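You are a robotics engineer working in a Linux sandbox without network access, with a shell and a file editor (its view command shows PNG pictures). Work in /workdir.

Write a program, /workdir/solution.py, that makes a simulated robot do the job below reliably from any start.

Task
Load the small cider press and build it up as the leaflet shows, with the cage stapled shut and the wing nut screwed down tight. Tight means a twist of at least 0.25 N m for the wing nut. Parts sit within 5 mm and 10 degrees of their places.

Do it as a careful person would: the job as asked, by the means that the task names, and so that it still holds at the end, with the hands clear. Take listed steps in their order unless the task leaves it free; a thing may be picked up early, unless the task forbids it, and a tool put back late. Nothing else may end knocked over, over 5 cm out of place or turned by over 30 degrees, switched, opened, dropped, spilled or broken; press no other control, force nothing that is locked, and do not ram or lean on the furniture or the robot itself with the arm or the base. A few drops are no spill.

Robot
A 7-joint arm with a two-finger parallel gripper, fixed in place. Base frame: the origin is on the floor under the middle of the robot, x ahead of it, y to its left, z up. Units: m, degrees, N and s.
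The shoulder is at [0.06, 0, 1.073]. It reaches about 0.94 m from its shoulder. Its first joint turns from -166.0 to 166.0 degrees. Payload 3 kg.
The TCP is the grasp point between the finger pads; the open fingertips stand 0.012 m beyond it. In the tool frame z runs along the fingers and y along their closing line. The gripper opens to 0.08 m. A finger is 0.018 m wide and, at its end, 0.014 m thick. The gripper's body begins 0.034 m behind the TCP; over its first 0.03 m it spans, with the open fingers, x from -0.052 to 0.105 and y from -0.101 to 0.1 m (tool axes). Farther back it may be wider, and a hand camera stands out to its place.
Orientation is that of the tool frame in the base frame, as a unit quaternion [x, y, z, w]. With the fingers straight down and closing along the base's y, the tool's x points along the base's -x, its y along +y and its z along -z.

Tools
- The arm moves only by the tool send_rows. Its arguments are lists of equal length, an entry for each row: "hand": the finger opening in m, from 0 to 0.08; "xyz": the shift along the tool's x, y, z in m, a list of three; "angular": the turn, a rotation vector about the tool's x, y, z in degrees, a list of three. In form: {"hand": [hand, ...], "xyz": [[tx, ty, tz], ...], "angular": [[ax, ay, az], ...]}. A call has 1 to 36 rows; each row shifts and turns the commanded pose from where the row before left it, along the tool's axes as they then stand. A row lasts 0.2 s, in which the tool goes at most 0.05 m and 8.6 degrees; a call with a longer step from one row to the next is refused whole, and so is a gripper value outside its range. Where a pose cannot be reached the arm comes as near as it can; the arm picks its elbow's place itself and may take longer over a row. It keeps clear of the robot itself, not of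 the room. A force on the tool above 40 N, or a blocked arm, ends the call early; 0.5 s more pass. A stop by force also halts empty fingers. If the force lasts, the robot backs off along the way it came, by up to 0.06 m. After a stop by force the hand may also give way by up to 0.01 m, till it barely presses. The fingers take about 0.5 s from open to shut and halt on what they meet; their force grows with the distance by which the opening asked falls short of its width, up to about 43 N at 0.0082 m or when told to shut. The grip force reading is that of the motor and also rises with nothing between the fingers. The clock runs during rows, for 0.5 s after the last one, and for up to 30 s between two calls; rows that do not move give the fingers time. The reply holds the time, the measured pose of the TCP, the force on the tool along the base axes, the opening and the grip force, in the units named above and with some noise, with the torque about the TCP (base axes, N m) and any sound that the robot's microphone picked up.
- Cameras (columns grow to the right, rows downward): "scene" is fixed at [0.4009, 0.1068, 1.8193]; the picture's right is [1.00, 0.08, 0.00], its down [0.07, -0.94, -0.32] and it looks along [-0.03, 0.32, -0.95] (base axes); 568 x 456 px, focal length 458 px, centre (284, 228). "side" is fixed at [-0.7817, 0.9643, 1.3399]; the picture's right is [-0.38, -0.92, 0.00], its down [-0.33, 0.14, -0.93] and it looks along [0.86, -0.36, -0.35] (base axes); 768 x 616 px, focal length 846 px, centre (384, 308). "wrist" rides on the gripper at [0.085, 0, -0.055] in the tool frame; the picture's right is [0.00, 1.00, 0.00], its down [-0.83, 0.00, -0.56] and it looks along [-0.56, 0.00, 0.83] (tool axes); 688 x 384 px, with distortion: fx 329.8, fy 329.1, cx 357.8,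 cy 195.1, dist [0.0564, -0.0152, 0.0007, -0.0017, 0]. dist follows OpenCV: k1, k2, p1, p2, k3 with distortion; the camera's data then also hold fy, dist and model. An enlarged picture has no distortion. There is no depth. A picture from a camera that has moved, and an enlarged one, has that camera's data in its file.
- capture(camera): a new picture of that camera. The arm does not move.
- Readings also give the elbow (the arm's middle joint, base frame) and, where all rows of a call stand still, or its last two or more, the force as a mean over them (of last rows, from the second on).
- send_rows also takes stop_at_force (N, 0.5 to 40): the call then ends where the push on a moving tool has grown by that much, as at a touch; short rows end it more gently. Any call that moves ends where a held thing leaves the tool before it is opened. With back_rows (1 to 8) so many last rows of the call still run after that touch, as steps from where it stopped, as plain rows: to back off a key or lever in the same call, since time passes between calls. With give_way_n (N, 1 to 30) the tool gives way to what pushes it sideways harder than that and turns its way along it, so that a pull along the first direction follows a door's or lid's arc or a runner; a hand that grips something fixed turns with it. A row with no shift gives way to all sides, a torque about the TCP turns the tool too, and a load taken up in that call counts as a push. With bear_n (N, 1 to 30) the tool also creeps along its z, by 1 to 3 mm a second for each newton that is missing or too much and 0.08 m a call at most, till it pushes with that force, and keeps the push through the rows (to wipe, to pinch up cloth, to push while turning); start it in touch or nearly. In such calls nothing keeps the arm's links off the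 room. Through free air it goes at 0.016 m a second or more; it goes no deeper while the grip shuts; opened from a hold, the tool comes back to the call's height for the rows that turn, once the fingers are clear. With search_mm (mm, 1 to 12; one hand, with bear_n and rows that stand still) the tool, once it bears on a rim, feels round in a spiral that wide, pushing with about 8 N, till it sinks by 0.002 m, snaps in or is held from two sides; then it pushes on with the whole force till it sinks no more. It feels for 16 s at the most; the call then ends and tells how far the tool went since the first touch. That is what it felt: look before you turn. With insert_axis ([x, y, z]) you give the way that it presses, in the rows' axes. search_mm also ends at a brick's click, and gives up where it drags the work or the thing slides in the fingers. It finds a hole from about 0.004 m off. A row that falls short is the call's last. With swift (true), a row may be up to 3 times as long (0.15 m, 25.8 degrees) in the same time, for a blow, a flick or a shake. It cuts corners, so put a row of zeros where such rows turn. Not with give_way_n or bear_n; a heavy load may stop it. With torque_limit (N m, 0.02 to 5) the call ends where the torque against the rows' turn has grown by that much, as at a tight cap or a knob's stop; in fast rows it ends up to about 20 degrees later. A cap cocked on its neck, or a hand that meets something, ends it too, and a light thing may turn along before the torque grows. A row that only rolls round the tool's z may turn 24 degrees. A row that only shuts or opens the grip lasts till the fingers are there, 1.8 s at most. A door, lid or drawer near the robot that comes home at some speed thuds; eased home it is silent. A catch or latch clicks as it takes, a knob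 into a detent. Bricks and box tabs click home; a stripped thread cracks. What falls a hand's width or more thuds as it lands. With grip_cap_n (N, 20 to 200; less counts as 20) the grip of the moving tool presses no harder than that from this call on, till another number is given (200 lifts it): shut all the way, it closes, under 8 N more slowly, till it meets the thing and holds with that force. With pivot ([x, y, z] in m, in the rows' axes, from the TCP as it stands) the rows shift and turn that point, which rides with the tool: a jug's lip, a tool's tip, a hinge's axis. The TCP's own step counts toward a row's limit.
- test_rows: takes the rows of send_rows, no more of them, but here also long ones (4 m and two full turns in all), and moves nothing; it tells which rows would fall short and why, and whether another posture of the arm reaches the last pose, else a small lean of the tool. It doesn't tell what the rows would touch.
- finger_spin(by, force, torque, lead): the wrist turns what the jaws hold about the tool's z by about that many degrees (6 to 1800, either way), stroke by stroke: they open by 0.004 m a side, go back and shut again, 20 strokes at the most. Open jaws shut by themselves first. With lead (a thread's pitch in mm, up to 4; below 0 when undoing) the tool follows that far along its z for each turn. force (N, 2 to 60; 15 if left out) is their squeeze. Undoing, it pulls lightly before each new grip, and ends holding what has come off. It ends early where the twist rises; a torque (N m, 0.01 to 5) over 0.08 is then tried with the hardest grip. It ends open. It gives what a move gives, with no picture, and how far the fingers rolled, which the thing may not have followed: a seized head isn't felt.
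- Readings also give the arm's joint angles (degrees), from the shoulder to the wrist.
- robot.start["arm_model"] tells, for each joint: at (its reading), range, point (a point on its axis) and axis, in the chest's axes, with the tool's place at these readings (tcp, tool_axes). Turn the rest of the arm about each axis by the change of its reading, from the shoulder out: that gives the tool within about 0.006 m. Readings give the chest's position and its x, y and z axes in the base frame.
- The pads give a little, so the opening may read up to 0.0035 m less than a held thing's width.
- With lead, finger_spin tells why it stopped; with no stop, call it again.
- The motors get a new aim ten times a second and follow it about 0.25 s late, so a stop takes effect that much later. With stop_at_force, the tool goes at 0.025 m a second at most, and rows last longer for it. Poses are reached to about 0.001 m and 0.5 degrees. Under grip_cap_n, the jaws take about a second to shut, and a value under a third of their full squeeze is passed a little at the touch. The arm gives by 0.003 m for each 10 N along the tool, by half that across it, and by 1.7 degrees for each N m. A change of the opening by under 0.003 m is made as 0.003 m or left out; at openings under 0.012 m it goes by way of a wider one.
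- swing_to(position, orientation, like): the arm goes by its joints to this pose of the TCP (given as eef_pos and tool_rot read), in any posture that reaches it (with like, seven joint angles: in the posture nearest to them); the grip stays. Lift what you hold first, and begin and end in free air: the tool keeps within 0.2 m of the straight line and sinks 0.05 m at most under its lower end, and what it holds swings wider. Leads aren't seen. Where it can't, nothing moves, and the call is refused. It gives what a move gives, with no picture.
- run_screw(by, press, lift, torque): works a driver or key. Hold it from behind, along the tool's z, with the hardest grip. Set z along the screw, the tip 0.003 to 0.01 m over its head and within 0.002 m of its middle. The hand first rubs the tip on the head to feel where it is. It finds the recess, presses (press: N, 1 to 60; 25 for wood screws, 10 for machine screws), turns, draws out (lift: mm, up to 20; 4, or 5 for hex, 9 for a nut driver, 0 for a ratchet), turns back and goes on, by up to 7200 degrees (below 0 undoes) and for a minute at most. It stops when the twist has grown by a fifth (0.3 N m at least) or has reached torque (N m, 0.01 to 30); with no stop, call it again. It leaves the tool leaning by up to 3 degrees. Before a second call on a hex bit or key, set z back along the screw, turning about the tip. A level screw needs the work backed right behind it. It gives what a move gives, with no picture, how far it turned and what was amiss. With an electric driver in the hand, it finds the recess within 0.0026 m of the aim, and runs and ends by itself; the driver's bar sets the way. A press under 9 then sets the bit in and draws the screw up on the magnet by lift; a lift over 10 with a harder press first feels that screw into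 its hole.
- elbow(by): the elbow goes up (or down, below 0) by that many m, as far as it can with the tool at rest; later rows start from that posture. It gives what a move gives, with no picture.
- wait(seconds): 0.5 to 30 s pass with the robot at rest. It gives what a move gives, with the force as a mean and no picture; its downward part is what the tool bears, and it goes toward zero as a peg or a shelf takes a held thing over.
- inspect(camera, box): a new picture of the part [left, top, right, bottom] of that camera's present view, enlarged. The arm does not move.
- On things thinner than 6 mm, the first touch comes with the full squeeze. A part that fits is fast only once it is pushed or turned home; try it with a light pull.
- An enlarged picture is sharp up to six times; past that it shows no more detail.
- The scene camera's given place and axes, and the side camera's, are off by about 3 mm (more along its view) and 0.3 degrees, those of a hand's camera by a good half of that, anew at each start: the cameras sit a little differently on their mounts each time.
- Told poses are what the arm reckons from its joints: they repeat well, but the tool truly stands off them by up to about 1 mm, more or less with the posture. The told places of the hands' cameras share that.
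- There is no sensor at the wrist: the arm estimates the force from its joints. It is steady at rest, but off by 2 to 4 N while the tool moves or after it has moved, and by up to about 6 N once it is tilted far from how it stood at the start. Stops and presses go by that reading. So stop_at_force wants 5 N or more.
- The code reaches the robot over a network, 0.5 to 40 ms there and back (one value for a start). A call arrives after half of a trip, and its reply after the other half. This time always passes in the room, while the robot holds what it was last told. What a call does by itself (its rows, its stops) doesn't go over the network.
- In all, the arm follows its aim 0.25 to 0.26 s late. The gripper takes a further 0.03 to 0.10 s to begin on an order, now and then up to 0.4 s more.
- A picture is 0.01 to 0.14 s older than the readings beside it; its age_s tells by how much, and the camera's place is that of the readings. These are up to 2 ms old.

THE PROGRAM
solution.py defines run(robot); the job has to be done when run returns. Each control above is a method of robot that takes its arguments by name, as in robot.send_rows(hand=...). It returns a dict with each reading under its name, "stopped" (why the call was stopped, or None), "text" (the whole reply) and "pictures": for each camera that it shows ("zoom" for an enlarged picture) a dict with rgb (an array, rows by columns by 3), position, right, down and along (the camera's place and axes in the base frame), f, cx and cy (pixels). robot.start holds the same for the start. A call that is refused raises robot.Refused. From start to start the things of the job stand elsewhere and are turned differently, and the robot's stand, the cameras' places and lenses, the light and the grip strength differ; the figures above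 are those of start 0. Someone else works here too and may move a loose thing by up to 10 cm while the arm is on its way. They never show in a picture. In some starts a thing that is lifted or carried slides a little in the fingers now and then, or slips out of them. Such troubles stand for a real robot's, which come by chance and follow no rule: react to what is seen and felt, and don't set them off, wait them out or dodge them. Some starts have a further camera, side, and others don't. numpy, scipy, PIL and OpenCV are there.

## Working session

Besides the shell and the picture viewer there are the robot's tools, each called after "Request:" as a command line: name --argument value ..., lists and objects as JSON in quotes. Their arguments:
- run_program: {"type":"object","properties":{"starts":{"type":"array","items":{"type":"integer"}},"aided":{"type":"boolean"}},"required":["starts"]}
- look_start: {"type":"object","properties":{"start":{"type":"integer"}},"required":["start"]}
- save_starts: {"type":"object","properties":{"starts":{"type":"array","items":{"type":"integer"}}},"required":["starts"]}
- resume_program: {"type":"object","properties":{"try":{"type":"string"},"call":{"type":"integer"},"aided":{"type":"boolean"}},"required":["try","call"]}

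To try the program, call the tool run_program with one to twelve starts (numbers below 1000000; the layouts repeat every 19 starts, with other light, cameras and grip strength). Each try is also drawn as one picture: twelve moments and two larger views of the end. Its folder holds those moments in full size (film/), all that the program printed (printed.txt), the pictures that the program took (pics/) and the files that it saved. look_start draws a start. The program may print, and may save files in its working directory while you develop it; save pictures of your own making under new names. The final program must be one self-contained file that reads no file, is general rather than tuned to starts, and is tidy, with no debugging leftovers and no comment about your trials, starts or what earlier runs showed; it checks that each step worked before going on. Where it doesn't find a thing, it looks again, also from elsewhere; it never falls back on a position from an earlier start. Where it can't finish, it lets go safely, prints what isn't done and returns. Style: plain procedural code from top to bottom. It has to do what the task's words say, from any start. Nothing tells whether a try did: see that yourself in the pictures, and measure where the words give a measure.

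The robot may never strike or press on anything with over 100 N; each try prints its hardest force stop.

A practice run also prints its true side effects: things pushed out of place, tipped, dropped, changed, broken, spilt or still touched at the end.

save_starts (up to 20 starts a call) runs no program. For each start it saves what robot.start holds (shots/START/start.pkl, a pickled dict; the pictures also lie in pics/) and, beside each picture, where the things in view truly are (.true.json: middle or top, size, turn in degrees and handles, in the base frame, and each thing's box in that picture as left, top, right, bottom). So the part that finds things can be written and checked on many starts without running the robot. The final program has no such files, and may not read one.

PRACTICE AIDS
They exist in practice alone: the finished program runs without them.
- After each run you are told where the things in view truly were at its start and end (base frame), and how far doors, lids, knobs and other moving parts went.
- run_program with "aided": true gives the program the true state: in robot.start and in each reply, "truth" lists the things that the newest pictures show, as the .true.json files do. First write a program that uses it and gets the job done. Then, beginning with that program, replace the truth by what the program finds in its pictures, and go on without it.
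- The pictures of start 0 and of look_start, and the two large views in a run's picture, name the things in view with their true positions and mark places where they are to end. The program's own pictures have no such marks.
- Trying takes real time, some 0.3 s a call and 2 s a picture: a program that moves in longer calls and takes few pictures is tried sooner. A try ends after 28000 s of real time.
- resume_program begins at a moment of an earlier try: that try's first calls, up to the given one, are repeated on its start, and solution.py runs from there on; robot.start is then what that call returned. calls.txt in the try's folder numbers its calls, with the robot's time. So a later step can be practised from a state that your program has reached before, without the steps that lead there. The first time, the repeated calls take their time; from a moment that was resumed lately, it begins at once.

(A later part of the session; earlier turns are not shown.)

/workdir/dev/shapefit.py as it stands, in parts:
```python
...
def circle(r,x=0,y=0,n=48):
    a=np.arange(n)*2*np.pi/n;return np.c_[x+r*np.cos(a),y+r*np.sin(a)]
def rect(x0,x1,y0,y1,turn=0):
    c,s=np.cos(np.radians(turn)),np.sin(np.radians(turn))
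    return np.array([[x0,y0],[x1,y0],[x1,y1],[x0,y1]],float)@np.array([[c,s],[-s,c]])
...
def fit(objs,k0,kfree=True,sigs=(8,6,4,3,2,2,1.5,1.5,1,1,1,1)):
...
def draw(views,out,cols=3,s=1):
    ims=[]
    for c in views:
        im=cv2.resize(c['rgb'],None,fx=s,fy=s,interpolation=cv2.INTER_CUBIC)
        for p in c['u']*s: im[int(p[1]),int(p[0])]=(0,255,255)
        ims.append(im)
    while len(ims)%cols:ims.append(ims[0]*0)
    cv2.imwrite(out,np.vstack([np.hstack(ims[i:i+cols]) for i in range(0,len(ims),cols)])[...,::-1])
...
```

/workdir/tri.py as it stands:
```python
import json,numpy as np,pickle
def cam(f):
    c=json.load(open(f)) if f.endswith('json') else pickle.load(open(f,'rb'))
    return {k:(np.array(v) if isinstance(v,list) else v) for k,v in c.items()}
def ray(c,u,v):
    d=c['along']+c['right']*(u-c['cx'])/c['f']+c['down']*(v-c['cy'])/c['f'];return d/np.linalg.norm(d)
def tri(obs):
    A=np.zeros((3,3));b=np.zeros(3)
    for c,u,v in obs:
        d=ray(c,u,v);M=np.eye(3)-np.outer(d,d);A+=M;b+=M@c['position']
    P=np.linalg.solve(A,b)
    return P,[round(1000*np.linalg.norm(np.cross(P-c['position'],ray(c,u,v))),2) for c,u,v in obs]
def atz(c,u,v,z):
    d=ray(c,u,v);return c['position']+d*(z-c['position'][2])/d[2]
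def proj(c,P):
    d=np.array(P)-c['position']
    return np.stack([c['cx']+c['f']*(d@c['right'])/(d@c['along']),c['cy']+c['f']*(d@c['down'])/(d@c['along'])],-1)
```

View /workdir/a.png

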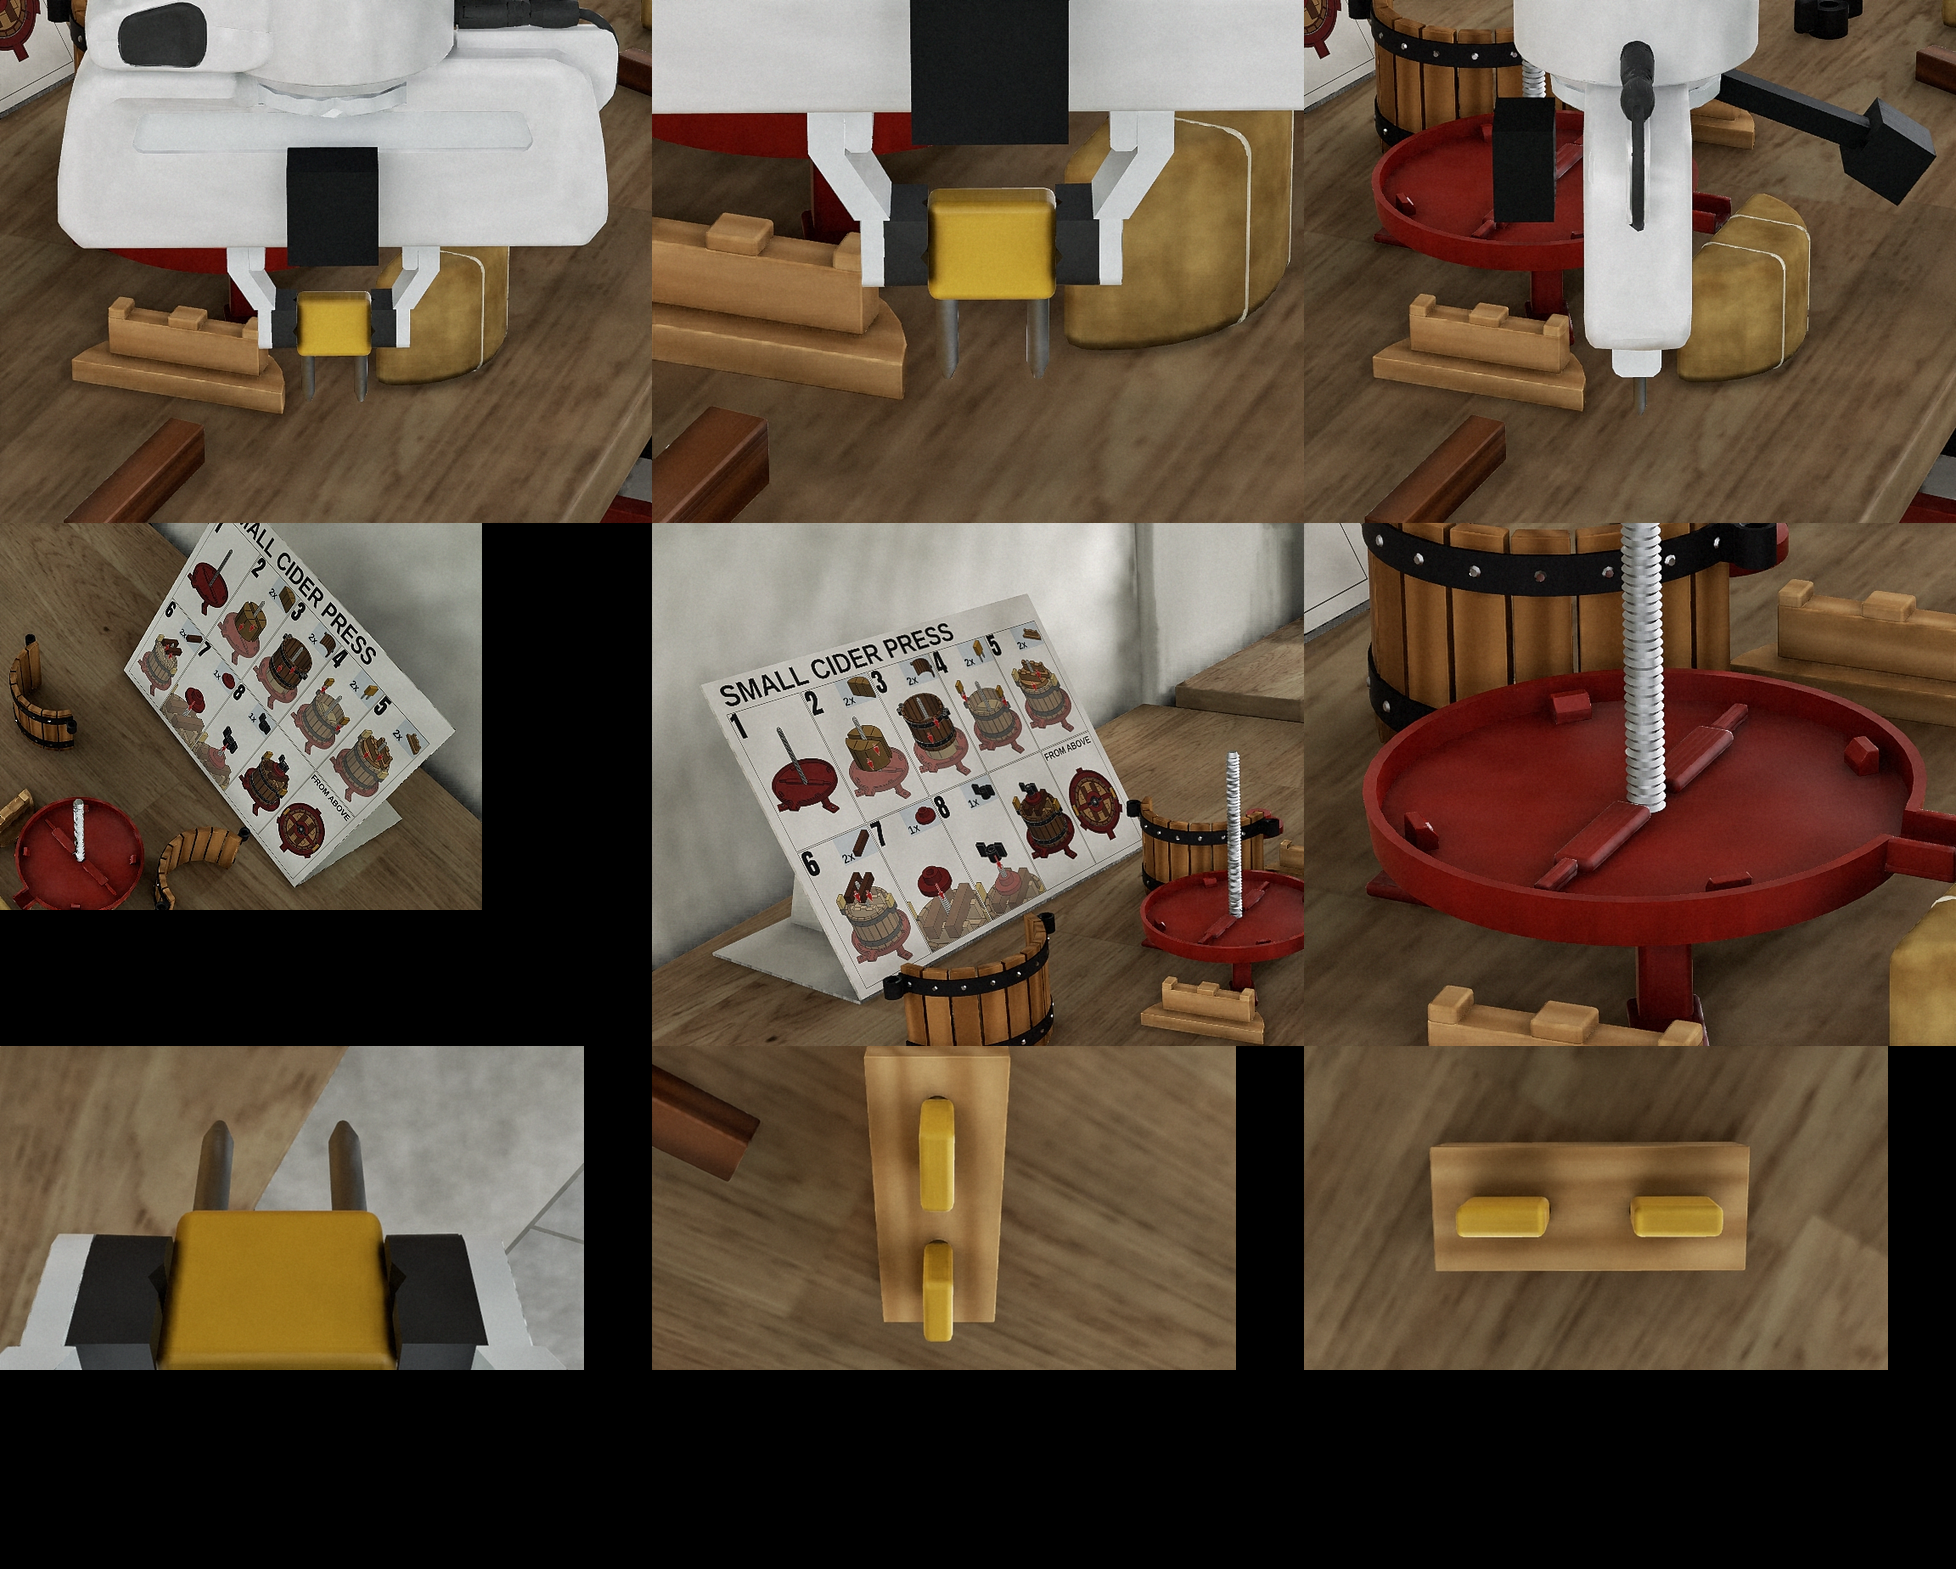

